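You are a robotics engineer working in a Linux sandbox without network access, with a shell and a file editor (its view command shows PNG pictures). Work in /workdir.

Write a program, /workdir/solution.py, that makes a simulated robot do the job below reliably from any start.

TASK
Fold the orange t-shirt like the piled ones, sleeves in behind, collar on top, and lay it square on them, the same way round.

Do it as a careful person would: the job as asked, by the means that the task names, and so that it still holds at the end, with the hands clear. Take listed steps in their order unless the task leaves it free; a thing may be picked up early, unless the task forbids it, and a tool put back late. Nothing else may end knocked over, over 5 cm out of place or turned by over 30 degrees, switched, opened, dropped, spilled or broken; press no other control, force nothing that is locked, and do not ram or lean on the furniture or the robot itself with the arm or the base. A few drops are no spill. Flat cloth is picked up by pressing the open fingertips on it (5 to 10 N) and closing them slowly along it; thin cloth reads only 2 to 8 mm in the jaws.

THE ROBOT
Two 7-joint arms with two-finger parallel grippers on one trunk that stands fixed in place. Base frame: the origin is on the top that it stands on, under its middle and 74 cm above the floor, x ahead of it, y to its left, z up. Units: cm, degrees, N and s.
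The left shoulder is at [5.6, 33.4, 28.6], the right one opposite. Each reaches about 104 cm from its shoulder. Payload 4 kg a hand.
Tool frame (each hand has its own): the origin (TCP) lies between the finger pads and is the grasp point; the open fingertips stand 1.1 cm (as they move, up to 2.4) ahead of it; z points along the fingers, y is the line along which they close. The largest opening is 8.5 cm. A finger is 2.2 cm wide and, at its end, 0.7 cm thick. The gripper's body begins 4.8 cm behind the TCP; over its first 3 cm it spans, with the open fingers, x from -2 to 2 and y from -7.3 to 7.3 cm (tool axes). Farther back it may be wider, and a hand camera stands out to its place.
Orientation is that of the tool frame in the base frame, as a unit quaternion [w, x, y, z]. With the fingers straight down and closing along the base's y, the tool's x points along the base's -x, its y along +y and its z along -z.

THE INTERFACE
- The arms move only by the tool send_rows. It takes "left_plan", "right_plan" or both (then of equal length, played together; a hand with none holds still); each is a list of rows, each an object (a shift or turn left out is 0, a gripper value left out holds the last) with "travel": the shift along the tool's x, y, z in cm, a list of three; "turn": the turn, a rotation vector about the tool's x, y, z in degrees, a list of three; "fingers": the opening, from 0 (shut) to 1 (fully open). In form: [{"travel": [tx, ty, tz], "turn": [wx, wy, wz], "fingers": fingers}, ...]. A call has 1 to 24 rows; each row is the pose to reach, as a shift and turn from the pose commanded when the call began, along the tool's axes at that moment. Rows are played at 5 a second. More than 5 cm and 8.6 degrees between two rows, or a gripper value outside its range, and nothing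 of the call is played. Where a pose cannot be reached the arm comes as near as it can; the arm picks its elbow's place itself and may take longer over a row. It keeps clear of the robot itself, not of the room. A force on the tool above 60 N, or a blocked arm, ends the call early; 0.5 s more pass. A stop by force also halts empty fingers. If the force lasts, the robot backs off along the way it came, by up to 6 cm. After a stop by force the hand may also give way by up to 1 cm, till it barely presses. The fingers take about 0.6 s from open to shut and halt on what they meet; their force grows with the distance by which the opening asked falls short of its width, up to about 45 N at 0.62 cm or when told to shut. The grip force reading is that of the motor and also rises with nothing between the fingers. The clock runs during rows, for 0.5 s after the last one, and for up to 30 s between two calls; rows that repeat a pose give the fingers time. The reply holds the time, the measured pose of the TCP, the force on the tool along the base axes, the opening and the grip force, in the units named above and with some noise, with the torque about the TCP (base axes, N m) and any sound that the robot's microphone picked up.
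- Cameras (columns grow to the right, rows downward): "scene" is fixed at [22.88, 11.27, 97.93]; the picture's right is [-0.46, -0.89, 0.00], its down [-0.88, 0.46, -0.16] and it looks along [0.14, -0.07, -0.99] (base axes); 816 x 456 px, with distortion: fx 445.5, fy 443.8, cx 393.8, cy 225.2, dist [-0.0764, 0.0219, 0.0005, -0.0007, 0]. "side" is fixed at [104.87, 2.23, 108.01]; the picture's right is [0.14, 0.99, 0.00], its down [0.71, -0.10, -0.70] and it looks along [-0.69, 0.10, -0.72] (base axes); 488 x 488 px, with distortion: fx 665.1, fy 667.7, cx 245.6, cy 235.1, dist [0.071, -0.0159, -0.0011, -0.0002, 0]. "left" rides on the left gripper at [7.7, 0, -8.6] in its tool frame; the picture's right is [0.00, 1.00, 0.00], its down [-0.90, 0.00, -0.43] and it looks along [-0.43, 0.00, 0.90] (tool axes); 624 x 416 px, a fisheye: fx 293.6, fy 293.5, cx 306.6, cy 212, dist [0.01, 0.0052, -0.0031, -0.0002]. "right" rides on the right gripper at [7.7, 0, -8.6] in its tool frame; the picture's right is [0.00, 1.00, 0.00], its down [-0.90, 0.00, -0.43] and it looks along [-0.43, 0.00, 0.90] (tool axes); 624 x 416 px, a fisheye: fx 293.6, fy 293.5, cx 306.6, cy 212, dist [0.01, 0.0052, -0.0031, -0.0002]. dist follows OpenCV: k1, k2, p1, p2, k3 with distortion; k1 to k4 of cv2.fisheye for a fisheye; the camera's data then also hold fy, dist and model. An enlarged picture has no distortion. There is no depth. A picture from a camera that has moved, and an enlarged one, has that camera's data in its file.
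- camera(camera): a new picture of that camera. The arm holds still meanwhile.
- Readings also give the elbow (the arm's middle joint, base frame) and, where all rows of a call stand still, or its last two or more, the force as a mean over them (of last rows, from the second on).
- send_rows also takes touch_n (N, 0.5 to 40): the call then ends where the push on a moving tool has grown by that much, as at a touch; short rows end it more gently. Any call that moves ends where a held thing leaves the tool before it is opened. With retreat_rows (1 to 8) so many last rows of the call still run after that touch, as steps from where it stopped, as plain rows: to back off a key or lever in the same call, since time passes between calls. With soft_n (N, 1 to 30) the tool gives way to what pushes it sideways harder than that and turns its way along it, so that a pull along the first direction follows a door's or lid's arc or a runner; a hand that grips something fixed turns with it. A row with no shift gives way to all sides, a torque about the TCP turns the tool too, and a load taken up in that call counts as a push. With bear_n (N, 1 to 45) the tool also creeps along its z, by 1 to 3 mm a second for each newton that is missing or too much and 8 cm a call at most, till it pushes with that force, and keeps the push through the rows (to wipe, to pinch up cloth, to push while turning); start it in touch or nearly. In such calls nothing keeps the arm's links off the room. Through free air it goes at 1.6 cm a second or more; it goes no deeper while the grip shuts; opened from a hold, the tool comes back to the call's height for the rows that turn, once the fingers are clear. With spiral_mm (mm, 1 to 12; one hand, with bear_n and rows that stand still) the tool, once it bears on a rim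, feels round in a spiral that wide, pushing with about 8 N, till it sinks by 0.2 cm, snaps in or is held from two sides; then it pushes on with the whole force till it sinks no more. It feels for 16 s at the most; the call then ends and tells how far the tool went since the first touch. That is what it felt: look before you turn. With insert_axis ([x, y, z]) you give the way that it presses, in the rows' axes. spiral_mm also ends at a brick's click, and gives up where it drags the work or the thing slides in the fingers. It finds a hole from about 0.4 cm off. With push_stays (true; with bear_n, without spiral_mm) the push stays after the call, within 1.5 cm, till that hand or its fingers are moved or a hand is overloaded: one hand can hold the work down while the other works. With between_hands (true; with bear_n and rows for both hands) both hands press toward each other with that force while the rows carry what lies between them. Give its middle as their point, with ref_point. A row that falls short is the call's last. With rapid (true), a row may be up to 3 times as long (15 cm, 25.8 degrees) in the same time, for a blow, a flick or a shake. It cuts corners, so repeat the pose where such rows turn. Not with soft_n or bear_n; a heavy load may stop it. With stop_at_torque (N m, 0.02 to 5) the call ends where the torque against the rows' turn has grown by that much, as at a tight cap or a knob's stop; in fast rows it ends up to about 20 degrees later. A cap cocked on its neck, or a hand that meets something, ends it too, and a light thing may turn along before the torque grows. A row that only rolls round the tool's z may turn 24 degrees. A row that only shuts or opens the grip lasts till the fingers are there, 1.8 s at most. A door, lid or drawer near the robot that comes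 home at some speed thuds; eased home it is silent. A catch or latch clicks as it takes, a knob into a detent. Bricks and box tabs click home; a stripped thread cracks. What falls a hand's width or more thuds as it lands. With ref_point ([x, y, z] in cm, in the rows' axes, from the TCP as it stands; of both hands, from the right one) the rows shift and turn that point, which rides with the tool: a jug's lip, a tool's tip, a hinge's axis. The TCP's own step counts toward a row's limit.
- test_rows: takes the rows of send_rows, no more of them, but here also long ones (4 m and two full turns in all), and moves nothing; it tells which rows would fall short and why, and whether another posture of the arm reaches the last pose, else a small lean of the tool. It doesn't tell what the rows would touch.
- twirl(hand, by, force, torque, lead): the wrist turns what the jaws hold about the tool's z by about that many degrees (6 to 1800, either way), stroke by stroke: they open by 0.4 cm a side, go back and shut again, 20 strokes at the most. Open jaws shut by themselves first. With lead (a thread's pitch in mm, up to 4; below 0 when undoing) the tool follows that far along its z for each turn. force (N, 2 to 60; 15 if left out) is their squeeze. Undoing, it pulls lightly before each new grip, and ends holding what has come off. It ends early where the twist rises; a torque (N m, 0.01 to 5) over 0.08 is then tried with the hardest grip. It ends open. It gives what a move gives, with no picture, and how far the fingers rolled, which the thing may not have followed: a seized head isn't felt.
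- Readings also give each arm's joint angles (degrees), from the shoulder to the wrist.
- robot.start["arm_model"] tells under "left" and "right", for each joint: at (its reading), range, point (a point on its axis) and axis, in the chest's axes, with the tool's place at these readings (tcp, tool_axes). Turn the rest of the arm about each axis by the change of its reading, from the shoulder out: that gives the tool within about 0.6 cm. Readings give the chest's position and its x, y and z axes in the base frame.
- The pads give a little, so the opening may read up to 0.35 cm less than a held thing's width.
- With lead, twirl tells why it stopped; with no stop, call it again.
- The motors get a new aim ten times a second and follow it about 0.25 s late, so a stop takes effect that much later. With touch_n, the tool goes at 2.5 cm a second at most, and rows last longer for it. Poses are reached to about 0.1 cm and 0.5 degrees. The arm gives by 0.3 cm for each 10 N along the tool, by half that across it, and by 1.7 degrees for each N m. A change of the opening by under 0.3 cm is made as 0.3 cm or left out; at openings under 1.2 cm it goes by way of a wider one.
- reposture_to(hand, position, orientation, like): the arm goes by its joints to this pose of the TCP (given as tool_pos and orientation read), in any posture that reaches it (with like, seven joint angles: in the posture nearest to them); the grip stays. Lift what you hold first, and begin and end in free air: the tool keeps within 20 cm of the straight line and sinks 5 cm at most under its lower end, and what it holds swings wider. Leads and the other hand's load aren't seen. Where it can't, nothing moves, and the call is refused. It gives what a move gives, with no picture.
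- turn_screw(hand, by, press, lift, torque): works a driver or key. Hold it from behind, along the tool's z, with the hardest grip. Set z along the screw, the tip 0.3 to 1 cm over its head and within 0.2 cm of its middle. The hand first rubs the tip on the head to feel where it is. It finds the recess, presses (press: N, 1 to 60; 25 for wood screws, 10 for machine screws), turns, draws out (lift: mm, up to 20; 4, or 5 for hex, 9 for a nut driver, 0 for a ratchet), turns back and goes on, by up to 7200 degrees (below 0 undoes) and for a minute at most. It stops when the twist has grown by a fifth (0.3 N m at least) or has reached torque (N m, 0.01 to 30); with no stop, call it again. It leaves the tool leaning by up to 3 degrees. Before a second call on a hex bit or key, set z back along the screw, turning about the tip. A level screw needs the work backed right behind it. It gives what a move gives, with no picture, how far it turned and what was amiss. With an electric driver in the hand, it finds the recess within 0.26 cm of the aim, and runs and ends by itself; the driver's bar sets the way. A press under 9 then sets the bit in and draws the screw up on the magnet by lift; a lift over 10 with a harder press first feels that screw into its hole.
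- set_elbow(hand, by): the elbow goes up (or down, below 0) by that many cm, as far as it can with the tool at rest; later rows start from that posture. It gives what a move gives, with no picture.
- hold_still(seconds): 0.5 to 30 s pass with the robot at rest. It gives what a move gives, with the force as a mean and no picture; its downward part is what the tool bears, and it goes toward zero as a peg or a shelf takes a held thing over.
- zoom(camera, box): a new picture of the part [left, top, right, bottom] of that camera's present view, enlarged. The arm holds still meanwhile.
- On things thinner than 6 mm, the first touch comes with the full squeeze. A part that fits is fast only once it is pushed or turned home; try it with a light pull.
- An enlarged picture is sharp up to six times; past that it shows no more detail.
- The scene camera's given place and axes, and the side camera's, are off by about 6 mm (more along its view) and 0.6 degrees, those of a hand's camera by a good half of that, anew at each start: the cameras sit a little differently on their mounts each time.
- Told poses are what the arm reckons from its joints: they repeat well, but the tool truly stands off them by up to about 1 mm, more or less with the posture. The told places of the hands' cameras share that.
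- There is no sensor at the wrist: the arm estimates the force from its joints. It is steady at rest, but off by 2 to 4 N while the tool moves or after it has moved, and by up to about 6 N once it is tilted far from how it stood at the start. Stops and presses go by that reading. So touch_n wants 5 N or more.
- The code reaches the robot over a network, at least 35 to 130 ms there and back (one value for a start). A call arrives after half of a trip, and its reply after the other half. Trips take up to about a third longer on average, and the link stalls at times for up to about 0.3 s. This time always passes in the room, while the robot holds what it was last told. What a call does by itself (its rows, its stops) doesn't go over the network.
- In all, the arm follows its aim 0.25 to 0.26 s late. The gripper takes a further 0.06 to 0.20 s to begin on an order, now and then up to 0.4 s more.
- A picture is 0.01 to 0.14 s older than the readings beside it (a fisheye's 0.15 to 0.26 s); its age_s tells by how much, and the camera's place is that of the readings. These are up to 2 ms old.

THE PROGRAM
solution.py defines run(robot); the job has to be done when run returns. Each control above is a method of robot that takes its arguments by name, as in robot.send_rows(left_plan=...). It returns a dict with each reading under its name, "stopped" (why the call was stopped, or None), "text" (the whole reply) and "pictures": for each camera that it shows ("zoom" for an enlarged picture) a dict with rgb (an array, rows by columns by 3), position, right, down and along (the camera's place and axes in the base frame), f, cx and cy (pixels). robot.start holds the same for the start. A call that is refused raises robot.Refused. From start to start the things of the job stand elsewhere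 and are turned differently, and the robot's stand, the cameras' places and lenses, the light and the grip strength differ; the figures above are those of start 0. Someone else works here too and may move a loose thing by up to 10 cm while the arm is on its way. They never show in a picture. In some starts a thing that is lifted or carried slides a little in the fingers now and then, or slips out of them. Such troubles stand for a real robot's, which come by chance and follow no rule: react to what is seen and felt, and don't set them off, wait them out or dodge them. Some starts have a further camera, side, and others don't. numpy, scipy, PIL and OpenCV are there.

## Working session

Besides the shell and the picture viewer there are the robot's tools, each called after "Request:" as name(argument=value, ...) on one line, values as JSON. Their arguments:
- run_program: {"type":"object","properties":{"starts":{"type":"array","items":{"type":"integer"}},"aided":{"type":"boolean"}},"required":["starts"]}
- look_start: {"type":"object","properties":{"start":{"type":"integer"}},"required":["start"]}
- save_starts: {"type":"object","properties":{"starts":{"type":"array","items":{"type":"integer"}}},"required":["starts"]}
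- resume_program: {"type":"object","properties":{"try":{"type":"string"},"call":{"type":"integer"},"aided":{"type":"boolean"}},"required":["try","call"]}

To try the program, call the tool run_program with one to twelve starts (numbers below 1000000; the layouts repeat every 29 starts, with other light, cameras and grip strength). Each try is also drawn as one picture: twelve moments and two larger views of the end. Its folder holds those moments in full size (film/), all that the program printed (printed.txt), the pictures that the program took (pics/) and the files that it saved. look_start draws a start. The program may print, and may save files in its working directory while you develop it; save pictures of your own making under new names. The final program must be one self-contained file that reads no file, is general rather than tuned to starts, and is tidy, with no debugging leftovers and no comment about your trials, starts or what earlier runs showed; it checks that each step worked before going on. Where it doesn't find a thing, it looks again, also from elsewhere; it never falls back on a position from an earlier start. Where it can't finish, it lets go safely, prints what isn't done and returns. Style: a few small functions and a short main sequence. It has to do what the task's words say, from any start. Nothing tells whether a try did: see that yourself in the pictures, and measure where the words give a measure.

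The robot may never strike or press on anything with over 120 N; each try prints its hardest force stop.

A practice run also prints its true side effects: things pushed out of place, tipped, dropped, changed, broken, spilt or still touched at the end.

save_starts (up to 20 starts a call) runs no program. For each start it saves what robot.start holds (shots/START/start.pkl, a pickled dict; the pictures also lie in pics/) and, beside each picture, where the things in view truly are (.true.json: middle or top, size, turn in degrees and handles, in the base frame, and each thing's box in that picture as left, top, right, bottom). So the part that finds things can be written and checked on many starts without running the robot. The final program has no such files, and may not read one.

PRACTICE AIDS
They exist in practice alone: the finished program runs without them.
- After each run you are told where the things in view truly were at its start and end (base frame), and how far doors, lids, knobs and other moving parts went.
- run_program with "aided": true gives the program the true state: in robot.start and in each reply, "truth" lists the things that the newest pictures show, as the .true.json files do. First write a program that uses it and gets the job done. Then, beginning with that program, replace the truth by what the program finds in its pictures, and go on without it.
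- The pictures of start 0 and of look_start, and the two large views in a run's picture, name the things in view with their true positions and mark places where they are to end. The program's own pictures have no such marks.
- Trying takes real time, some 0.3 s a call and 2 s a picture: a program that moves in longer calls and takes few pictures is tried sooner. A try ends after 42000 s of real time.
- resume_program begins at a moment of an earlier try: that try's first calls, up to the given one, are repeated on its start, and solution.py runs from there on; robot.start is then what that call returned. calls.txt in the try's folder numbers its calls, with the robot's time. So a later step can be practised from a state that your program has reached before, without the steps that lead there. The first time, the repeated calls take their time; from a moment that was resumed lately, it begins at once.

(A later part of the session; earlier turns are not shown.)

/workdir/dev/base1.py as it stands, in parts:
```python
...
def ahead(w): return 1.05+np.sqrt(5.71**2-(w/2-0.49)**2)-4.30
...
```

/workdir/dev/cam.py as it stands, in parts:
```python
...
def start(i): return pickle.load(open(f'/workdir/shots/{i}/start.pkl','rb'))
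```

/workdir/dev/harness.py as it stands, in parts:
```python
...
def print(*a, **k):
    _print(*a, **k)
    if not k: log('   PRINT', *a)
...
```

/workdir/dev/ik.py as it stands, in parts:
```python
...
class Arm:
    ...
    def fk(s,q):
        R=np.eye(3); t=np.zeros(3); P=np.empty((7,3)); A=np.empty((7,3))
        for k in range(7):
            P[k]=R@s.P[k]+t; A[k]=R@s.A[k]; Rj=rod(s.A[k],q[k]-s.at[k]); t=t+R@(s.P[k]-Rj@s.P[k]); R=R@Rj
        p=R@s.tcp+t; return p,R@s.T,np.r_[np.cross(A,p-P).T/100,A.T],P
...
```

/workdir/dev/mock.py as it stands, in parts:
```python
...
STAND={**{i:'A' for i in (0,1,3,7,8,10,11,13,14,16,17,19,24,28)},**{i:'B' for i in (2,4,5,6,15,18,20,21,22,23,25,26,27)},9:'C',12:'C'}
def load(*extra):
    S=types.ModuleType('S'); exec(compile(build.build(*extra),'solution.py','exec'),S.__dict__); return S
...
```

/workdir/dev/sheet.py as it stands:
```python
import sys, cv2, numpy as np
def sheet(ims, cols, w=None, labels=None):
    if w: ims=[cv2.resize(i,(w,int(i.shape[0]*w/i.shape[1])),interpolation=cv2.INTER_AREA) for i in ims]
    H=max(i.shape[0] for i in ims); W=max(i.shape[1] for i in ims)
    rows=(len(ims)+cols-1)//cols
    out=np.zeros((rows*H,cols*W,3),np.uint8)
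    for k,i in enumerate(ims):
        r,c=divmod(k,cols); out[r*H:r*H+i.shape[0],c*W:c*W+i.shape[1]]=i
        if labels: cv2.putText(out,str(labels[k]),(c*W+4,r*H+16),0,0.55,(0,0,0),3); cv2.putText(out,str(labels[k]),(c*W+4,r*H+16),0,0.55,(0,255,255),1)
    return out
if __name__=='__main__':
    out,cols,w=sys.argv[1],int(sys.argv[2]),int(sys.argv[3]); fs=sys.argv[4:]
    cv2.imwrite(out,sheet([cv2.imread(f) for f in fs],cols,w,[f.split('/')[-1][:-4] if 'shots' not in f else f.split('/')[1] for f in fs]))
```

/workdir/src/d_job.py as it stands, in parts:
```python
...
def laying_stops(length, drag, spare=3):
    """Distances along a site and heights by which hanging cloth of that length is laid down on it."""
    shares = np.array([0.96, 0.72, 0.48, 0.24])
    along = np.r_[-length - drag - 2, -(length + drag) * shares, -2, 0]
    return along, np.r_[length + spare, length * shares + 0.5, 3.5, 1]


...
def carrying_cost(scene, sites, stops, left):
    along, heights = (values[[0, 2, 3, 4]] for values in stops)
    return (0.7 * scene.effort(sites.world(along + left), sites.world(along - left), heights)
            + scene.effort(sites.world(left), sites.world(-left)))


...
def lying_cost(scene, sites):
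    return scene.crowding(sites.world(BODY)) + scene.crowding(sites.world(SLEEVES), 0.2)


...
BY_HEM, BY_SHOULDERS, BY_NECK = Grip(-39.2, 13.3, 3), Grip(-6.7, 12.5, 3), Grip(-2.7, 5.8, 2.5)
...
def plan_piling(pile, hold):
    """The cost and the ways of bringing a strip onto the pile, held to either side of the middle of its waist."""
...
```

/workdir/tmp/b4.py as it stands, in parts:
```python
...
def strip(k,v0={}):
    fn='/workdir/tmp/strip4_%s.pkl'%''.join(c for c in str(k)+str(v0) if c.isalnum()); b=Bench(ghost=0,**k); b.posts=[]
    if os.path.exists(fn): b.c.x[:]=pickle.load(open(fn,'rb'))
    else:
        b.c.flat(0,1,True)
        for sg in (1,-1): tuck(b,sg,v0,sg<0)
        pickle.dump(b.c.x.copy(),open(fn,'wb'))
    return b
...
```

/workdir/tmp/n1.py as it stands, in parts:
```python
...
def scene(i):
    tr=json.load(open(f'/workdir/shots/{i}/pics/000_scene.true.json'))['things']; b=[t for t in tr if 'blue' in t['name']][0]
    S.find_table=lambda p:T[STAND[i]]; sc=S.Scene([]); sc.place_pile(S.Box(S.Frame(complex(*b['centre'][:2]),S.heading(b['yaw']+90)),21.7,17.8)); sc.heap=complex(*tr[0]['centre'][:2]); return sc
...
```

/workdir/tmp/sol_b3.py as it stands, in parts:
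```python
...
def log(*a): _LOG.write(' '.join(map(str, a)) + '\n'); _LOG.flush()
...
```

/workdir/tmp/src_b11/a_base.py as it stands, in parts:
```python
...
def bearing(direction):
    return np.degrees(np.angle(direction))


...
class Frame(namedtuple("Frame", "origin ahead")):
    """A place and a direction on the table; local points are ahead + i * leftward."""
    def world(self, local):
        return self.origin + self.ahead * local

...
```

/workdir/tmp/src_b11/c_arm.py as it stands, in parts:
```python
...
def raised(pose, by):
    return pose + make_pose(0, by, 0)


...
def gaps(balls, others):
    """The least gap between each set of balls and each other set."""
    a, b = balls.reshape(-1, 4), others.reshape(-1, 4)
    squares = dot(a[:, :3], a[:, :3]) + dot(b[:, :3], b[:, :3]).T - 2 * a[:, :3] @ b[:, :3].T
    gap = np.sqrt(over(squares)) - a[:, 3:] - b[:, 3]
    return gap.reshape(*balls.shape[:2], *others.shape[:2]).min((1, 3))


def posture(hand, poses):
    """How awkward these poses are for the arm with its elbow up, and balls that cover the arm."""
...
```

```bash
cd /workdir; cat > tmp/j1.py <<'EOF'
"""model gaps between the arms in the logs, beside the forces"""
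import sys,glob,re,ast,os; sys.path.insert(0,'/workdir/dev')
import mock,numpy as np
S=mock.load()
for d in sorted(glob.glob('/workdir/runs/02[1-9]_start*')):
    if not os.path.exists(d+'/log.txt'): continue
    P={};F={}
    for l in open(d+'/log.txt'):
        ms=re.findall(r'\| ([lr]) (\S+) F(\S+)',l)
        for h,p,f in ms: P[h]=np.array(ast.literal_eval(p),float); F[h]=ast.literal_eval(f)
        if ms and len(P)==2:
            g=S.gaps(S.posture('left',P['l'])[1],S.posture('right',P['r'])[1])[0,0]
            big=max(abs(x) for h,_,_ in ms for x in F[h][:2])
            if (g<1.5 or big>12) and 'press_and' not in l: print(os.path.basename(d),int(d.split('start')[1])%29,*l.split()[:1],l.split()[3],'gap %.1f'%g,P['l'].round().tolist(),P['r'].round().tolist(),F)
EOF
python3 tmp/j1.py
```

```text
021_start437 2 136 pinch/hover_over/travel gap 0.1 [29.0, -23.0, 12.0, -9.0, 10.0, -2.0] [40.0, -25.0, 12.0, -9.0, -20.0, 3.0] {'l': [-1, -1, 0], 'r': [0, -1, 1]}
021_start437 2 246 pinch/hover_over/travel gap 0.4 [29.0, -23.0, 12.0, -10.0, 10.0, -2.0] [41.0, -25.0, 12.0, -10.0, -20.0, 4.0] {'l': [-1, 1, -1], 'r': [-1, 0, 1]}
021_start439 4 132 pinch/hover_over/travel gap -0.7 [31.0, -22.0, 12.0, -0.0, 10.0, 0.0] [41.0, -22.0, 12.0, 0.0, -20.0, -0.0] {'l': [-1, -2, -1], 'r': [-1, -2, 0]}
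021_start445 10 173 pinch/hover_over/travel gap 0.2 [50.0, 20.0, 12.0, -15.0, 2.0, -1.0] [25.0, 27.0, 12.0, -16.0, -12.0, 4.0] {'l': [0, 2, 0], 'r': [0, -1, 1]}
021_start462 27 151 pinch/hover_over/travel gap -1.2 [28.0, -22.0, 12.0, -8.0, -0.0, -0.0] [39.0, -24.0, 12.0, -9.0, -30.0, 4.0] {'l': [-1, 1, 1], 'r': [-2, -2, 1]}
022_start494 1 23 pinch/hover_over/travel gap 1.4 [56.0, 10.0, 12.0, 4.0, 3.0, 0.0] [18.0, 14.0, 12.0, -19.0, -5.0, 2.0] {'l': [3, 1, 0], 'r': [0, -1, 0]}
022_start499 6 96 pinch/hover_over/travel gap -0.4 [30.0, -20.0, 12.0, 2.0, 10.0, 0.0] [42.0, -19.0, 12.0, 2.0, -20.0, -1.0] {'l': [0, -1, 0], 'r': [-2, -3, 2]}
022_start502 9 59 pinch/hover_over/travel gap 1.4 [59.0, 21.0, 12.0, 8.0, 8.0, 1.0] [34.0, 17.0, 12.0, 8.0, -0.0, -0.0] {'l': [1, 0, 0], 'r': [-1, -1, -1]}
022_start508 15 115 pinch/hover_over/travel gap -0.2 [35.0, -27.0, 13.0, 23.0, -37.0, -15.0] [25.0, -31.0, 12.0, 23.0, -19.0, -8.0] {'l': [0, 0, 1], 'r': [0, -1, 0]}
022_start511 18 98 pinch/hover_over/travel gap 1.0 [30.0, -13.0, 12.0, -0.0, 10.0, 0.0] [42.0, -13.0, 13.0, 0.0, -30.0, -0.0] {'l': [-1, 0, 0], 'r': [0, 0, 1]}
023_start537 15 98 pinch/hover_over/travel gap 0.2 [33.0, -22.0, 13.0, 28.0, -36.0, -18.0] [23.0, -27.0, 12.0, 27.0, -18.0, -9.0] {'l': [-2, 1, 2], 'r': [1, -1, 2]}
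023_start543 21 248 pinch/hover_over/travel gap 0.3 [30.0, -26.0, 13.0, -12.0, 29.0, -6.0] [40.0, -28.0, 12.0, -12.0, -9.0, 2.0] {'l': [0, -2, -1], 'r': [-2, -1, 0]}
023_start548 26 98 pinch/hover_over/travel gap -1.5 [24.0, -27.0, 12.0, -1.0, 0.0, -0.0] [37.0, -27.0, 12.0, -1.0, -20.0, 0.0] {'l': [1, 0, -2], 'r': [0, -1, 1]}
023_start548 26 259 pinch/hover_over/travel gap -0.8 [32.0, -23.0, 12.0, 21.0, 10.0, 1.0] [39.0, -22.0, 12.0, 19.0, -19.0, -4.0] {'l': [-5, 21, 2], 'r': [4, -20, -2]}
024_start553 2 117 pinch/hover_over/travel gap 0.9 [29.0, -22.0, 12.0, -9.0, 10.0, -2.0] [40.0, -24.0, 12.0, -9.0, -20.0, 3.0] {'l': [-1, 0, 0], 'r': [-1, -1, -1]}
024_start560 9 376 pinch/hover_over/travel gap 0.3 [45.0, -1.0, 12.0, 12.0, 20.0, 4.0] [55.0, 1.0, 12.0, 12.0, -0.0, -0.0] {'l': [-1, 2, -2], 'r': [0, -1, 1]}
024_start566 15 114 pinch/hover_over/travel gap 0.0 [31.0, -19.0, 13.0, 52.0, -24.0, -32.0] [25.0, -28.0, 12.0, 52.0, -12.0, -16.0] {'l': [-1, -1, -1], 'r': [1, 1, 1]}
024_start566 15 281 pinch/hover_over/travel gap 0.7 [39.0, -25.0, 13.0, 18.0, -28.0, -9.0] [28.0, -28.0, 12.0, 18.0, -10.0, -3.0] {'l': [-1, 0, -2], 'r': [2, 0, 0]}
024_start572 21 118 pinch/hover_over/travel gap -1.6 [31.0, -26.0, 12.0, -14.0, -0.0, 0.0] [42.0, -29.0, 13.0, -14.0, -29.0, 7.0] {'l': [3, 2, -1], 'r': [0, 1, 0]}
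024_start573 22 98 pinch/hover_over/travel gap -0.5 [28.0, -23.0, 12.0, -12.0, -0.0, -0.0] [39.0, -25.0, 12.0, -12.0, -29.0, 6.0] {'l': [0, -1, -2], 'r': [0, 1, 1]}
024_start577 26 98 pinch/hover_over/travel gap -0.3 [26.0, -27.0, 12.0, 0.0, 0.0, 0.0] [37.0, -27.0, 12.0, -0.0, -20.0, -0.0] {'l': [-2, 2, 2], 'r': [0, 0, 0]}
024_start577 26 231 pinch/hover_over/travel gap -0.2 [28.0, -26.0, 12.0, 19.0, 1.0, -2.0] [38.0, -24.0, 12.0, 16.0, -20.0, -3.0] {'l': [-5, 20, 2], 'r': [3, -20, -3]}
024_start577 26 238 pile_up/pile_up/pinch gap -1.1 [28.0, -26.0, 5.0, 17.0, 1.0, -1.0] [38.0, -24.0, 1.0, 15.0, -19.0, -5.0] {'l': [-2, 1, 0], 'r': [0, -2, 15]}
024_start578 27 217 pinch/hover_over/travel gap -1.8 [31.0, -20.0, 12.0, -1.0, 0.0, 0.0] [42.0, -20.0, 12.0, -1.0, -30.0, 0.0] {'l': [0, 1, -1], 'r': [-2, -1, 0]}
```

```bash
cd /workdir; cat dev/ik.py; cat > tmp/j2.py <<'EOF'
"""real link distances (from the joints) where the model gap is small"""
import sys,glob,re,ast,os,pickle; sys.path.insert(0,'/workdir/dev')
import mock,numpy as np
from ik import Arm
S=mock.load()
def segs(arm,q):
    p,R,_,J=arm.fk(np.radians(q)); t=np.linspace(0,1,30)[:,None]
    return {'hand':p-8*R[:,2]+t*(J[5]-p+8*R[:,2]),'fore':J[5]+t*(J[3]-J[5]),'upper':J[3]+t*(J[1]-J[3]),'cam':(p+R@[7.7,0,-12])[None]}
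for d in sorted(glob.glob('/workdir/runs/02[1-9]_start*')):
    if not os.path.exists(d+'/log.txt'): continue
    i=int(d.split('start')[1])%29; st=pickle.load(open(f'/workdir/shots/{i}/start.pkl','rb')); arm={h[0]:Arm(m) for h,m in st['arm_model'].items()}
    P={};F={};Q={}
    for l in open(d+'/log.txt'):
        ms=re.findall(r'\| ([lr]) (\S+) F(\S+) \S+ \S+ q(\S+)',l)
        for h,p,f,q in ms: P[h]=np.array(ast.literal_eval(p),float); F[h]=ast.literal_eval(f); Q[h]=ast.literal_eval(q)
        if ms and len(P)==2:
            a,b=S.posture('left',P['l'])[1],S.posture('right',P['r'])[1]; g=S.gaps(a,b)[0,0]; gh=S.gaps(a[:,:10],b[:,:10])[0,0]
            A,B=segs(arm['l'],Q['l']),segs(arm['r'],Q['r']); D=sorted((round(float(np.linalg.norm(A[x][:,None]-B[y],axis=2).min()),1),x+'-'+y) for x in A for y in B)
            links=[x for x in D if 'cam' not in x[1] and x[1]!='hand-hand']
            if ((g<1.5 or links[0][0]<12) and 'hover' in l) or 'other arm' in l or links[0][0]<11: print(os.path.basename(d),i,*l.split()[:1],l.split()[3][-12:],'gap %.1f hands %.1f'%(g,gh),links[0],[x for x in D if 'cam' in x[1]][0],'TOUCH'*('other arm' in l))
EOF
python3 tmp/j2.py
```

```text
import os; os.environ['OMP_NUM_THREADS']='1'
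import sys,re,glob,pickle,numpy as np; sys.path.insert(0,'/workdir/dev')
from scipy.spatial.transform import Rotation as Rot
def rod(a,d):
    K=np.array([[0,-a[2],a[1]],[a[2],0,-a[0]],[-a[1],a[0],0]]); return np.eye(3)+np.sin(d)*K+(1-np.cos(d))*K@K
class Arm:
    def __init__(s,m): s.P=np.array(m['point'])+[0,0,28.58]; s.A=np.array(m['axis']); s.A/=np.linalg.norm(s.A,axis=1,keepdims=True); s.at=np.radians(m['at']); s.tcp=np.array(m['tcp'])+[0,0,28.58]; s.T=np.array(m['tool_axes']).T; s.lo,s.hi=np.radians(m['range']).T
    def fk(s,q):
        R=np.eye(3); t=np.zeros(3); P=np.empty((7,3)); A=np.empty((7,3))
        for k in range(7):
            P[k]=R@s.P[k]+t; A[k]=R@s.A[k]; Rj=rod(s.A[k],q[k]-s.at[k]); t=t+R@(s.P[k]-Rj@s.P[k]); R=R@Rj
        p=R@s.tcp+t; return p,R@s.T,np.r_[np.cross(A,p-P).T/100,A.T],P
    def err(s,q,p,R):
        a,B,J,P=s.fk(q); E=R@B.T; return np.r_[(p-a)/100,.5*np.array([E[2,1]-E[1,2],E[0,2]-E[2,0],E[1,0]-E[0,1]])],J
    def step(s,q,p,R,W=np.ones(7),bias=None,n=2):
        for i in range(n):
            e,J=s.err(q,p,R); G=(W[:,None]*J.T)@np.linalg.inv((J*W)@J.T+1e-5*np.eye(6)); d=G@e
            if bias and i==0: b=bias(q,s); d=d+b-G@(J@b)
            q=np.clip(q+d*min(1,.5/np.abs(d).max()),s.lo,s.hi)
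        return q
def data():
    D=[]
    for f in sorted(glob.glob('/workdir/tmp/rows_*.pkl')):
        i=int(f.split('start')[1][:-4]); st=pickle.load(open(f'/workdir/shots/{i}/start.pkl','rb')); arms={h:Arm(m) for h,m in st['arm_model'].items()}; q={}
        for e in pickle.load(open(f,'rb')):
            for h in arms:
                m=re.search(r'\| %s \[[^|]*? q(\[[^\]]*\])'%h[0],e['line'])
                if not m: continue
                q1=np.radians(eval(m[1])); rows=[(r[h][0],r[h][1].as_matrix()) for r in e.get('rows',[]) if h in r]
                if h in q and len(rows)>3 and not e['touch'] and 'out of reach' not in e['line'] and np.abs(q1-q[h]).max()>.15 and np.linalg.norm(rows[-1][0]-e['end'][h][0])<1: D.append((arms[h],q[h],rows,q1,'%s %d %s %s'%(f[18:-4],e['n'],h,e['what'][-14:])))
                q[h]=q1
    return D
def predict(d,**k):
    arm,q,rows,q1,_=d
    for p,R in rows: q=arm.step(q,p,R,**k)
    return q
if __name__=='__main__':
    D=data(); print(len(D)); D=D[::2]
    E=np.array([np.degrees(predict(d)-d[3]) for d in D]); ch=np.array([np.degrees(d[3]-d[1]) for d in D])
    print('q3 err',np.percentile(np.abs(E[:,2]),[50,75,90,97]).round(1),'change',np.percentile(np.abs(ch[:,2]),[50,75,90,97]).round(1))
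    for k in np.argsort(-np.abs(E[:,2]))[:25]: print(D[k][4],len(D[k][2]),np.degrees(D[k][1]).round().astype(int),np.degrees(D[k][3]).round().astype(int),E[k,[0,2]].round())
021_start437 2 64 _over/travel gap 4.6 hands 18.2 (15.0, 'hand-upper') (10.5, 'cam-upper') TOUCH
021_start437 2 136 _over/travel gap 0.1 hands 3.1 (13.4, 'fore-upper') (11.4, 'cam-hand') 
021_start437 2 246 _over/travel gap 0.4 hands 4.1 (8.6, 'fore-upper') (12.3, 'cam-hand') 
021_start439 4 132 _over/travel gap -0.7 hands 2.3 (8.8, 'fore-upper') (10.4, 'cam-hand') 
021_start445 10 173 _over/travel gap 0.2 hands 7.4 (11.4, 'fore-fore') (16.0, 'hand-cam') 
021_start462 27 151 _over/travel gap -1.2 hands 3.4 (8.7, 'fore-upper') (10.3, 'cam-hand') 
022_start494 1 23 _over/travel gap 1.4 hands 21.8 (14.7, 'upper-fore') (27.1, 'upper-cam') 
022_start499 6 96 _over/travel gap -0.4 hands 2.9 (11.1, 'fore-upper') (10.5, 'cam-hand') 
022_start502 9 59 _over/travel gap 1.4 hands 8.6 (14.0, 'fore-fore') (15.2, 'hand-cam') 
022_start508 15 115 _over/travel gap -0.2 hands -0.2 (18.8, 'hand-fore') (5.4, 'hand-cam') 
022_start511 18 98 _over/travel gap 1.0 hands 6.0 (18.4, 'fore-upper') (13.6, 'cam-hand') 
023_start522 0 197 _over/travel gap 2.0 hands 6.0 (10.5, 'fore-fore') (14.3, 'upper-cam') 
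023_start537 15 98 _over/travel gap 0.2 hands 0.2 (19.7, 'hand-fore') (6.1, 'hand-cam') 
023_start543 21 103 _over/travel gap 2.3 hands 8.8 (11.2, 'hand-upper') (17.0, 'cam-hand') 
023_start543 21 248 _over/travel gap 0.3 hands 4.7 (8.8, 'fore-upper') (12.7, 'cam-hand') 
023_start545 23 200 d/hang/carry gap 9.6 hands 9.6 (13.4, 'hand-fore') (10.3, 'cam-fore') TOUCH
023_start548 26 98 _over/travel gap -1.5 hands 2.0 (9.7, 'fore-upper') (9.1, 'cam-hand') 
023_start548 26 101 ss_and_close gap 0.2 hands 2.0 (10.7, 'fore-upper') (10.1, 'cam-hand') 
023_start548 26 259 _over/travel gap -0.8 hands -0.6 (11.6, 'fore-upper') (6.9, 'cam-hand') 
023_start548 26 263 ss_and_close gap -0.7 hands -0.7 (12.4, 'fore-upper') (7.2, 'cam-hand') TOUCH
023_start548 26 264 ss_and_close gap -0.0 hands -0.0 (11.7, 'fore-upper') (7.9, 'cam-hand') TOUCH
024_start553 2 117 _over/travel gap 0.9 hands 3.2 (11.4, 'fore-upper') (10.8, 'cam-hand') 
024_start560 9 376 _over/travel gap 0.3 hands 1.0 (11.6, 'fore-fore') (8.9, 'cam-hand') 
024_start566 15 114 _over/travel gap 0.0 hands 0.0 (19.4, 'hand-fore') (5.5, 'hand-cam') 
024_start566 15 281 _over/travel gap 0.7 hands 0.7 (21.5, 'hand-fore') (8.1, 'hand-cam') 
024_start572 21 118 _over/travel gap -1.6 hands 2.6 (8.8, 'fore-upper') (9.7, 'cam-hand') 
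024_start573 22 98 _over/travel gap -0.5 hands 2.7 (9.4, 'fore-upper') (9.6, 'cam-hand') 
024_start577 26 98 _over/travel gap -0.3 hands 0.6 (10.3, 'fore-upper') (7.8, 'cam-hand') 
024_start577 26 103 ss_and_close gap 0.5 hands 0.5 (12.2, 'fore-upper') (7.6, 'cam-hand') TOUCH
024_start577 26 231 _over/travel gap -0.2 hands 0.6 (11.4, 'fore-upper') (8.2, 'cam-hand') 
024_start577 26 235 ss_and_close gap 0.5 hands 0.5 (12.9, 'fore-upper') (7.4, 'cam-hand') TOUCH
024_start577 26 238 ile_up/pinch gap -1.1 hands 1.7 (10.2, 'fore-upper') (9.6, 'cam-hand') 
024_start577 26 240 ss_and_close gap -0.1 hands -0.1 (13.3, 'fore-upper') (7.0, 'cam-hand') TOUCH
024_start578 27 217 _over/travel gap -1.8 hands 2.6 (12.5, 'fore-upper') (9.9, 'cam-hand') 
```

```bash
cd /workdir; cat dev/brief.py; cat > tmp/j3.py <<'EOF'
"""collar misfits along each folding, with the flaws that came of it"""
import sys,glob,re,os
for d in sorted(glob.glob('/workdir/runs/02[1-9]_start*')):
    if not os.path.exists(d+'/log.txt'): continue
    cur=None; last=[]
    for l in open(d+'/log.txt'):
        if l.startswith('   match'): last.append(l.split()[1:3])
        if l.startswith('   ready True'): cur=[os.path.basename(d),'whole',last[-1][1],*l.split()[2:5],'|']; last=[]
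        elif cur and l.startswith('   match n7'): cur.append('c'+l.split()[2])
        elif cur and l.startswith('   match n11'): cur.append(l.split()[2])
        elif cur and 'PRINT Setback' in l: cur.append('<'+l.strip()[15:40]+'>')
        if cur and l.startswith('   flaws'): print(*cur,re.sub(r"['{}:,]",'',l.strip()[6:])); cur=None
EOF
python3 tmp/j3.py | cut -c1-250
```

```text
"""One line per operation of a run."""
import sys,re
for run in sys.argv[1:]:
    print('==',run); out=[]; ms=[]
    for l in open(f'/workdir/runs/{run}/log.txt'):
        l=l.rstrip(); m=re.match(r'(\d+) t(\S+) w\d+ (\S+)',l)
        if m:
            H=re.findall(r'\| (l|r) \[([^]]*)\] F\[[^]]*\] w(\S+) ff(\d+)',l); f=lambda p:','.join('%.0f'%float(a) for a in p.split(',')[:3])
            if 'press_and' in m[3] and 'TOUCH' not in l: out.append('\n%s t%.0f [%s] %s %s'%(m[1],float(m[2]),' '.join(ms),m[3].split('/')[0],' '.join('%s(%s)%s'%(h,f(p),w) for h,p,w,_ in H))); ms=[]
            elif 'stretch' in m[3] and len(H)==2: out.append('taut%.0f'%abs(complex(*map(float,H[0][1].split(',')[:2]))-complex(*map(float,H[1][1].split(',')[:2]))))
            elif 'let_go' in m[3]: out.append('->'+' '.join('%s(%s)'%(h,f(p).rsplit(',',1)[0]) for h,p,w,_ in H))
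            if '!!' in l and 'TOUCH' not in l and "None ['stops so far" not in l and "None ['hardest" not in l: out.append('\n    %s %s !!%s\n'%(m[1],m[3],l.split('!!')[1][:170]))
        elif l.startswith('   match'): ms.append(l.split()[2])
        elif l.startswith('   ready'): ms.append('R'+l.split()[1][0]+l.split()[4][0])
        elif l.startswith(('   PRINT','   flaws','   box','Trace','  File')): out.append('<'+l.strip().replace('PRINT ','').replace("'",'')+'>')
    print(' '.join(out))
021_start437 whole 0.67 3 48.125 True | 0.60 0.73 0.77 edges 0.69 size 0.38 sticks 0.44 is 0.56 front 0.73 pile 0.9
021_start437 whole 0.79 2 47.5 True | 0.71 0.72 0.78 edges 0.53 size 0.42 sticks 0.35 is 0.48 front 0.52 pile 0.34
021_start439 whole 0.56 3 46.5625 True | 0.60 0.72 0.53 edges 0.54 size 0.47 sticks 0.27 is 0.43 front 0.65 pile 0.1
021_start439 whole 0.55 2 49.3125 True | 0.59 0.69 0.69 edges 0.34 size 0.31 sticks 0.45 is 0.52 front 0.38 pile 0.15
021_start440 whole 0.45 1 48.125 True | 0.44 0.54 0.61 edges 0.56 size 0.37 sticks 0.66 is 0.61 front 0.11 pile 0.05
021_start440 whole 0.40 2 46.8125 True | 0.38 0.50 0.40 edges 0.56 size 0.46 sticks 0.63 is 0.61 front 0.34 pile 0.0
021_start445 whole 0.76 1 46.5 True | 0.73 0.86 0.62 edges 0.67 size 0.7 sticks 0.58 is 0.63 front 0.58 pile 0.15
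021_start445 whole 0.83 2 47.3125 True | 0.81 0.85 0.71 edges 0.59 size 0.47 sticks 0.32 is 0.43 front 0.92 pile 0.17
021_start455 whole 0.93 1 50.3125 True | 0.90 0.70 0.70 edges 0.55 size 0.87 sticks 0.8 is 0.7 front 0.96 pile 0.22
021_start462 whole 0.72 1 48.5625 True | 0.67 0.73 0.84 edges 0.57 size 0.64 sticks 0.35 is 0.45 front 0.1 pile 0.32
022_start493 whole 0.78 3 45.1875 False | 0.81 c0.15 0.57 c0.22 0.32 c0.21 c0.27 edges 0.38 size 0.48 sticks 0.37 is 0.46 front 0.44 collar 0.33 pile 0.0
022_start494 whole 0.56 3 48.9375 True | 0.54 c0.15 0.59 c0.12 0.51 c0.18 c0.10 edges 0.27 size 0.13 sticks 0.36 is 0.5 front 0.16 collar 0.1 pile 0.0
022_start496 whole 0.79 1 48.0625 True | 0.80 c0.13 0.49 c0.12 0.56 c0.12 c0.14 edges 0.44 size 0.61 sticks 0.49 is 0.58 front 0.23 collar 0.18 pile 0.0
022_start499 whole 0.95 1 50.125 True | 0.86 c0.16 0.86 c0.13 0.76 c0.14 c0.36 edges 0.72 size 0.59 sticks 0.79 is 0.65 front 0.61 collar 0.12 pile 0.0
022_start500 whole 0.56 1 46.875 True | 0.52 c0.14 0.60 c0.12 0.61 c0.12 c0.15 edges 0.24 size 0.42 sticks 0.42 is 0.59 front 0.24 collar 0.21 pile 0.0
022_start502 whole 0.95 2 47.0625 True | 0.90 c0.14 0.89 c0.11 0.92 c0.10 c0.11 edges 0.43 size 0.58 sticks 0.47 is 0.51 front 0.18 collar 0.05 pile 0.0
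022_start508 whole 0.82 2 48.3125 True | 0.76 c0.11 0.71 c0.10 0.45 c0.10 c0.21 edges 0.51 size 0.67 sticks 0.52 is 0.67 front 0.36 collar 0.23 pile 0.0
022_start511 whole 0.83 1 48.375 True | 0.76 c0.11 0.83 c0.16 0.89 c0.12 c0.12 edges 0.33 size 0.44 sticks 0.33 is 0.45 front 0.2 collar 0.0 pile 0.0
022_start518 whole 0.71 1 49.125 True | 0.68 c0.14 0.69 c0.13 0.66 c0.23 c0.14 edges 0.38 size 0.16 sticks 0.5 is 0.4 front 0.23 collar 0.18 pile 0.0
023_start526 whole 0.61 1 48.4375 True | 0.56 c0.10 0.65 c0.12 0.65 c0.13 c0.26 edges 0.47 size 0.39 sticks 0.5 smooth 0.46 square 0.57 front 0.43 collar 0.3 pile 0.0
023_start528 whole 0.83 1 48.4375 True | 0.77 c0.12 0.76 c0.16 0.81 c0.13 c0.13 edges 0.2 size 0.15 sticks 0.22 smooth 0.71 square 0.42 front 0.22 collar 0.2 pile 0.0
023_start534 whole 0.49 3 45.8125 False | 0.50 c0.14 0.30 c0.18 0.45 c0.19 c0.22 edges 0.88 size 1.2 sticks 0.44 smooth 0.19 square 0.66 front 0.36 collar 0.86 pile 0.0
023_start537 whole 0.55 1 47.75 True | 0.51 c0.11 0.54 c0.11 0.43 c0.13 c0.15 edges 0.6 size 0.58 sticks 0.84 smooth 1.35 square 0.62 front 0.24 collar 0.28 pile 0.0
023_start538 whole 0.84 1 48.875 True | 0.81 c0.15 1.02 c0.14 0.65 c0.14 0.57 c0.16 c0.08 edges 0.61 size 1.05 sticks 0.8 smooth 0.52 square 0.63 front 0.13 collar 0.22 pile 0.0
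023_start542 whole 0.60 1 49.1875 True | 0.52 c0.11 0.53 c0.12 0.57 c0.17 c0.13 edges 0.38 size 0.26 sticks 0.33 smooth 0.22 square 0.4 front 0.22 collar 0.02 pile 0.0
023_start543 whole 0.54 1 48.875 True | 0.50 c0.12 0.67 c0.14 0.69 c0.14 c0.10 edges 0.68 size 0.86 sticks 0.55 smooth 0.49 square 0.53 front 0.17 collar 0.33 pile 0.0
023_start543 whole 0.99 2 46.5 True | 0.98 c0.13 1.34 c0.09 0.88 c0.13 c0.17 edges 0.38 size 0.56 sticks 1.0 smooth 0.48 square 0.74 front 0.29 collar 0.01 pile 0.0
023_start545 whole 0.52 2 48.875 True | 0.54 c0.13 0.64 c0.17 0.37 c0.15 c0.23 edges 0.72 size 0.87 sticks 0.88 smooth 0.64 square 0.72 front 0.39 collar 0.06 pile 0.0
023_start547 whole 0.57 1 49.6875 True | 0.52 c0.13 0.46 c0.13 0.69 c0.12 c0.09 edges 0.38 size 0.33 sticks 0.44 smooth 0.25 square 0.51 front 0.15 collar 0.09 pile 0.0
023_start548 whole 0.91 1 48.8125 True | 0.89 c0.13 0.86 c0.13 1.05 c0.15 c0.10 edges 0.71 size 0.95 sticks 0.51 smooth 1.01 square 0.5 front 0.16 collar 0.43 pile 0.0
023_start550 whole 0.86 1 50.25 True | 0.87 c0.11 0.98 c0.09 0.76 c0.14 c0.11 edges 0.59 size 0.72 sticks 0.79 smooth 0.52 square 0.65 front 0.19 collar 0.79 pile 0.0
024_start551 whole 0.66 3 43.875 False | 0.58 c0.23 0.62 c0.12 0.65 c0.10 c0.13 edges 0.31 size 0.51 sticks 0.22 smooth 0.26 square 0.41 front 0.21 collar 0.74 pile 0.0
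024_start553 whole 0.52 2 48.0625 True | 0.55 c0.12 0.44 c0.13 0.52 c0.12 c0.13 edges 0.48 size 0.77 sticks 0.43 smooth 0.39 square 0.5 front 0.22 collar 0.02 pile 0.0
024_start558 whole 0.47 1 46.8125 True | 0.44 c0.16 0.45 c0.12 0.48 c0.18 c0.14 edges 0.59 size 0.56 sticks 0.73 smooth 0.6 square 0.75 front 0.23 collar 0.23 pile 0.0
024_start560 whole 0.45 3 48.875 True | 0.47 c0.11 0.62 c0.12 0.49 c0.16 c0.14 edges 0.87 size 0.83 sticks 0.42 smooth 0.43 square 0.65 front 0.23 collar 0.19 pile 0.0
024_start560 whole 0.72 1 45.8125 True | 0.74 c0.29 0.63 c0.24 0.52 c0.11 c0.18 edges 0.81 size 0.86 sticks 1.23 smooth 0.57 square 0.83 front 0.3 collar 0.14 pile 0.0
024_start560 whole 0.55 1 46.8125 True | 0.52 c0.18 0.67 c0.15 0.70 c0.11 c0.19 edges 0.31 size 0.45 sticks 0.42 smooth 0.37 square 0.54 front 0.31 collar 0.07 pile 0.0
024_start566 whole 0.79 2 49.375 True | 0.75 c0.10 0.86 c0.13 0.79 c0.12 c0.12 edges 0.58 size 0.95 sticks 0.64 smooth 0.37 square 0.72 front 0.2 collar 0.81 pile 0.0
024_start566 whole 0.78 3 43.125 False | 0.79 c0.50 1.35 c0.33 0.89 c0.60 c0.47 edges 0.57 size 0.31 sticks 0.86 smooth 0.52 square 0.8 front 0.79 collar 0.45 pile 0.0
024_start567 whole 0.98 3 50.5625 True | 0.95 c0.12 0.71 c0.15 0.66 c0.12 c0.13 edges 0.28 size 0.12 sticks 0.42 smooth 0.33 square 0.56 front 0.22 collar 0.01 pile 0.0
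024_start572 whole 0.68 2 43.875 True | 0.72 c0.11 0.40 c0.12 0.52 c0.10 c0.10 edges 0.58 size 0.36 sticks 0.5 smooth 0.45 square 0.67 front 0.17 collar 0.24 pile 0.0
024_start573 whole 0.82 1 47.625 True | 0.75 c0.12 0.68 c0.11 0.75 c0.12 c0.16 edges 0.2 size 0.11 sticks 0.42 smooth 0.51 square 0.52 front 0.26 collar 0.11 pile 0.0
024_start574 whole 0.84 2 46.875 True | 0.88 c0.15 1.05 c0.18 0.87 c0.14 c0.22 edges 0.15 size 0.25 sticks 0.63 smooth 0.43 square 0.63 front 0.36 collar 0.19 pile 0.0
024_start575 whole 0.87 1 48.875 True | 0.78 c0.14 0.73 c0.13 0.64 c0.15 c0.12 edges 0.37 size 0.43 sticks 0.63 smooth 0.2 square 0.67 front 0.19 collar 0.39 pile 0.0
024_start577 whole 0.96 1 50.1875 True | 0.84 c0.12 0.90 c0.12 0.92 c0.16 c0.33 edges 0.97 size 1.51 sticks 1.44 smooth 0.48 square 1.03 front 0.55 collar 2.03 pile 0.06
024_start577 whole 0.83 1 53.125 True | 0.75 c0.11 0.67 c0.11 0.81 c0.12 c0.12 edges 0.5 size 0.4 sticks 0.67 smooth 0.57 square 0.6 front 0.2 collar 0.24 pile 0.0
024_start578 whole 0.66 1 50.75 True | 0.65 c0.41 0.74 c0.37 0.71 c0.23 c0.21 edges 0.64 size 0.35 sticks 0.77 smooth 0.24 square 0.66 front 0.34 collar 0.14 pile 0.0
```

```bash
cd /workdir; cp -r src tmp/src_b12; head -30 runs/024_start577/calls.txt | cut -c1-200; cat > tmp/j4.py <<'EOF'
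"""best folding sites with the gaps at the waist pinch (hands with the true radii; links)"""
import sys; sys.path.insert(0,'/workdir/dev'); sys.path.insert(0,'/workdir/tmp')
from n1 import *
R0=np.array([2,2.8,2.8,4.3,4.6,4.6,5.2,2.7,3,3])
def gap(l,r):
    a,b=S.posture('left',l)[1],S.posture('right',r)[1]; a[:,:10,3]=R0; b[:,:10,3]=R0
    return S.gaps(a[:,:10],b[:,:10]).diagonal(),S.gaps(a,b).diagonal()
def job(i):
    sc=scene(i); T,c=sc.folding; out='%2d %s'%(i,STAND[i])
    sites=S.Frame(T.world(S.BY_HEM.along),-T.ahead); stops=S.laying_stops(39.2,3,5)
    car=np.minimum(*[S.carrying_cost(sc,sites,stops,l) for l in (13j,-13j)]); ly=S.lying_cost(sc,T)
    for j in np.argsort(c+0.3*car)[:N]:
        f=S.Frame(T.origin[j,0],T.ahead[j,0]); p,w=S.plan_piling(sc.pile.frame,S.Frame(f.world(S.WAIST),f.ahead))
        h,g=gap(w['left'],w['right']); hh,gg=gap(S.raised(w['left'][0],12),S.raised(w['right'][0],12))
        ln=[(w[h_][:,4]+1j*w[h_][:,5])/sc.pile.frame.ahead for h_ in S.HANDS]
        out+=' | %s %4.0f p%2.0f l%2.0f c%2.0f roll %3.0f %3.0f hands %4.1f/%4.1f all %4.1f/%4.1f/%4.1f'%(str(np.round(f.world(S.WAIST))).ljust(8),S.bearing(f.ahead),p,ly[j],car[j],ln[0][-1].imag,ln[1][-1].imag,h[0],h[1:].min(),gg[0],g[0],g[1:].min())
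    return out
N=int(sys.argv[1])
if __name__=='__main__':
    with Pool(2) as p:
        for o in p.imap(job,[int(a) for a in sys.argv[2:]] or range(29)): print(o,flush=True)
EOF
python3 tmp/j4.py 2
```

```text
1 7.5 s reposture_to
2 15.7 s reposture_to
3 15.8 s camera
4 15.8 s camera
5 19.4 s send_rows
6 19.4 s camera
7 29.3 s send_rows
8 29.4 s camera
9 33.0 s send_rows
10 33.1 s camera
11 34.3 s send_rows
12 36.0 s send_rows
13 37.5 s send_rows
14 41.3 s send_rows
15 44.9 s send_rows
16 45.0 s camera
17 45.0 s camera
18 49.6 s send_rows
19 49.6 s camera
20 49.7 s camera
21 52.0 s send_rows
22 55.2 s send_rows
23 55.2 s camera
24 60.8 s send_rows
25 60.9 s camera
26 61.0 s camera
27 62.4 s send_rows
28 64.1 s send_rows
29 65.8 s send_rows
30 67.6 s send_rows
 0 A | (24+0j)    80 p10 l 6 c28 roll  16 -26 hands  3.2/ 5.6 all  3.2/ 3.2/ 4.7 | (25-4j)    70 p11 l 7 c22 roll  16 -26 hands  3.2/ 5.9 all  3.2/ 3.2/ 5.9
 1 A | (27+4j)    70 p 6 l 2 c15 roll  26 -26 hands  5.3/ 7.9 all  4.2/ 5.3/ 5.1 | (26+3j)    80 p 6 l 2 c19 roll  26 -26 hands  5.3/ 7.9 all  5.3/ 5.3/ 7.2
 2 B | (35-20j)  -90 p16 l 1 c18 roll   6 -36 hands  2.6/ 5.1 all -1.7/ 2.6/ 5.1 | (34-23j) -100 p15 l 1 c26 roll   6 -36 hands  2.6/ 5.1 all -0.6/ 2.6/ 4.8
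 3 A | (30+6j)    70 p 7 l 1 c10 roll  16 -26 hands  3.2/ 5.9 all  3.1/ 3.2/ 5.8 | (29+8j)    80 p 6 l 1 c14 roll  26 -26 hands  5.3/ 7.9 all  4.9/ 5.3/ 6.3
 4 B | (34-23j) -100 p15 l 1 c26 roll  16 -26 hands  2.9/ 5.4 all  1.1/ 2.9/ 5.4 | (35-22j)  -90 p21 l 2 c25 roll  16 -26 hands  2.9/ 5.4 all -0.8/ 1.8/ 4.8
 5 B | (34-8j)  -100 p11 l 0 c 6 roll  16 -36 hands  5.0/ 7.2 all  5.0/ 5.0/ 7.2 | (35-10j)  -90 p11 l 1 c 7 roll  16 -36 hands  5.0/ 7.2 all  2.7/ 5.0/ 7.0
 6 B | (33-17j)  -90 p15 l 0 c14 roll   6 -36 hands  2.6/ 5.1 all -0.5/ 2.6/ 5.0 | (31-13j)  -80 p19 l 0 c11 roll   6 -36 hands  2.6/ 5.1 all -0.7/ 2.6/ 5.1
 7 A | (27+1j)    70 p13 l 5 c15 roll  16 -26 hands  3.2/ 7.8 all  3.2/ 3.2/ 4.8 | (24+3j)    80 p14 l 1 c30 roll  16 -26 hands  3.2/ 7.8 all  3.2/ 3.2/ 5.6
 8 A | (27+4j)    70 p 9 l 1 c15 roll  16 -26 hands  3.2/ 5.9 all  3.2/ 3.2/ 4.7 | (26+3j)    80 p 9 l 2 c19 roll  16 -26 hands  3.2/ 5.9 all  3.2/ 3.2/ 4.9
 9 C | (40+16j)  -30 p14 l 0 c 0 roll -36  16 hands  5.0/ 7.6 all  5.0/ 5.0/ 7.6 | (39+18j)  -20 p14 l 0 c 1 roll -36  16 hands  5.0/ 7.6 all  5.0/ 5.0/ 7.6
10 A | (30+6j)    70 p13 l 2 c10 roll  16 -26 hands  3.2/ 5.8 all  3.1/ 3.2/ 5.0 | (29+5j)    80 p12 l 2 c14 roll  16 -26 hands  3.2/ 5.9 all  3.2/ 3.2/ 4.9
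11 A | (29+5j)    80 p 8 l 2 c14 roll   6 -26 hands  6.7/ 7.7 all  6.7/ 5.1/ 4.6 | (30+4j)    70 p11 l 3 c12 roll   6 -26 hands  6.7/ 7.7 all  5.1/ 3.0/ 4.6
12 C | (40+12j)    0 p 8 l 0 c 2 roll -26  26 hands  5.3/ 7.4 all  5.3/ 5.3/ 7.4 | (43+11j)  -10 p 8 l 0 c 1 roll -16  36 hands  5.0/ 7.9 all  5.0/ 5.0/ 7.9
13 A | (27+4j)    70 p 6 l 1 c15 roll  26 -26 hands  5.3/ 7.9 all  4.2/ 5.3/ 5.0 | (26+5j)    80 p 5 l 1 c20 roll  26 -26 hands  5.3/ 7.9 all  5.3/ 5.3/ 5.0
14 A | (27+1j)    70 p 8 l 3 c15 roll  16 -26 hands  3.2/ 6.7 all  3.2/ 3.2/ 5.5 | (26+3j)    80 p 7 l 2 c19 roll  26 -26 hands  5.3/ 8.3 all  5.3/ 5.3/ 8.3
15 B | (32-16j)  170 p18 l 9 c38 roll  46   4 hands  2.4/ 4.4 all  2.4/ 2.4/ 4.4 | (33-18j)  180 p19 l 1 c55 roll  46   4 hands  2.4/ 4.4 all  2.4/ 2.4/ 4.4
16 A | (27-1j)    70 p13 l 9 c17 roll  16 -26 hands  3.2/ 5.9 all  3.2/ 3.2/ 4.3 | (29+3j)   120 p14 l19 c12 roll  -4 -26 hands  4.5/ 6.7 all  4.5/ 4.5/ 4.6
17 A | (21-2j)    80 p11 l 4 c37 roll  26 -16 hands  2.9/ 6.2 all  2.9/ 2.9/ 5.2 | (25-4j)    70 p 9 l 8 c22 roll  26 -26 hands  5.3/ 7.6 all  5.3/ 5.1/ 5.0
18 B | (35-12j)  -90 p11 l 1 c 9 roll  16 -36 hands  5.0/ 7.2 all  1.6/ 5.0/ 5.7 | (34-13j) -100 p12 l 1 c11 roll  16 -36 hands  5.0/ 7.2 all  5.0/ 5.0/ 7.2
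19 A | (27+1j)    70 p 8 l 4 c15 roll  26 -26 hands  5.3/ 8.3 all  4.8/ 5.3/ 5.4 | (24+3j)    80 p 9 l 1 c30 roll  26 -26 hands  5.3/ 8.3 all  5.3/ 5.3/ 5.2
20 B | (33-10j)  -90 p15 l 0 c10 roll  16 -36 hands  5.0/ 7.4 all  3.5/ 5.0/ 7.4 | (33-15j)  -90 p15 l 0 c12 roll  16 -36 hands  5.0/ 7.4 all  1.3/ 3.9/ 4.8
21 B | (34-25j) -100 p16 l 2 c31 roll  16 -26 hands  2.9/ 5.2 all -0.5/ 2.6/ 4.6 | (33-29j) -110 p14 l 5 c32 roll  36 -16 hands  5.7/ 8.0 all  2.0/ 4.0/ 6.6
22 B | (34-23j) -100 p19 l 1 c26 roll   6 -36 hands  2.6/ 5.0 all -0.6/ 2.6/ 4.8 | (35-22j)  -90 p25 l 1 c25 roll   6 -36 hands  2.6/ 5.0 all -2.6/ 1.7/ 5.0
23 B | (31-20j)  160 p21 l13 c39 roll  46   4 hands  2.4/ 4.4 all  2.4/ 2.4/ 4.4 | (34-25j)  160 p21 l 9 c51 roll  46   4 hands  2.4/ 4.4 all  2.4/ 2.4/ 4.4
24 A | (31+8j)   120 p13 l 1 c 5 roll  -4 -36 hands  6.6/ 7.6 all  6.6/ 6.3/ 4.4 | (33+9j)   110 p14 l 4 c 8 roll  -4 -36 hands  6.6/ 7.6 all  6.6/ 6.6/ 4.4
25 B | (33-10j)  -90 p13 l 0 c10 roll  16 -36 hands  5.0/ 7.2 all  3.5/ 5.0/ 7.2 | (33-15j)  -90 p13 l 0 c12 roll  16 -36 hands  5.0/ 7.2 all  1.3/ 3.9/ 4.8
26 B | (31-25j)  -80 p51 l 1 c32 roll   6 -26 hands  0.6/ 4.4 all -0.6/ 0.6/ 4.4 | (34-25j)  160 p21 l18 c51 roll  46   4 hands  2.4/ 4.4 all  2.4/ 2.4/ 4.4
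27 B | (35-20j)  -90 p18 l 1 c18 roll   6 -36 hands  2.6/ 5.0 all -1.7/ 2.6/ 5.0 | (34-23j) -100 p17 l 1 c26 roll   6 -36 hands  2.6/ 5.0 all -0.6/ 2.6/ 4.8
28 A | (24+0j)    80 p10 l 4 c28 roll  16 -26 hands  3.2/ 5.6 all  3.2/ 3.2/ 4.9 | (22-0j)    90 p14 l 3 c24 roll  16 -26 hands  3.2/ 5.6 all  3.2/ 3.2/ 5.6
```

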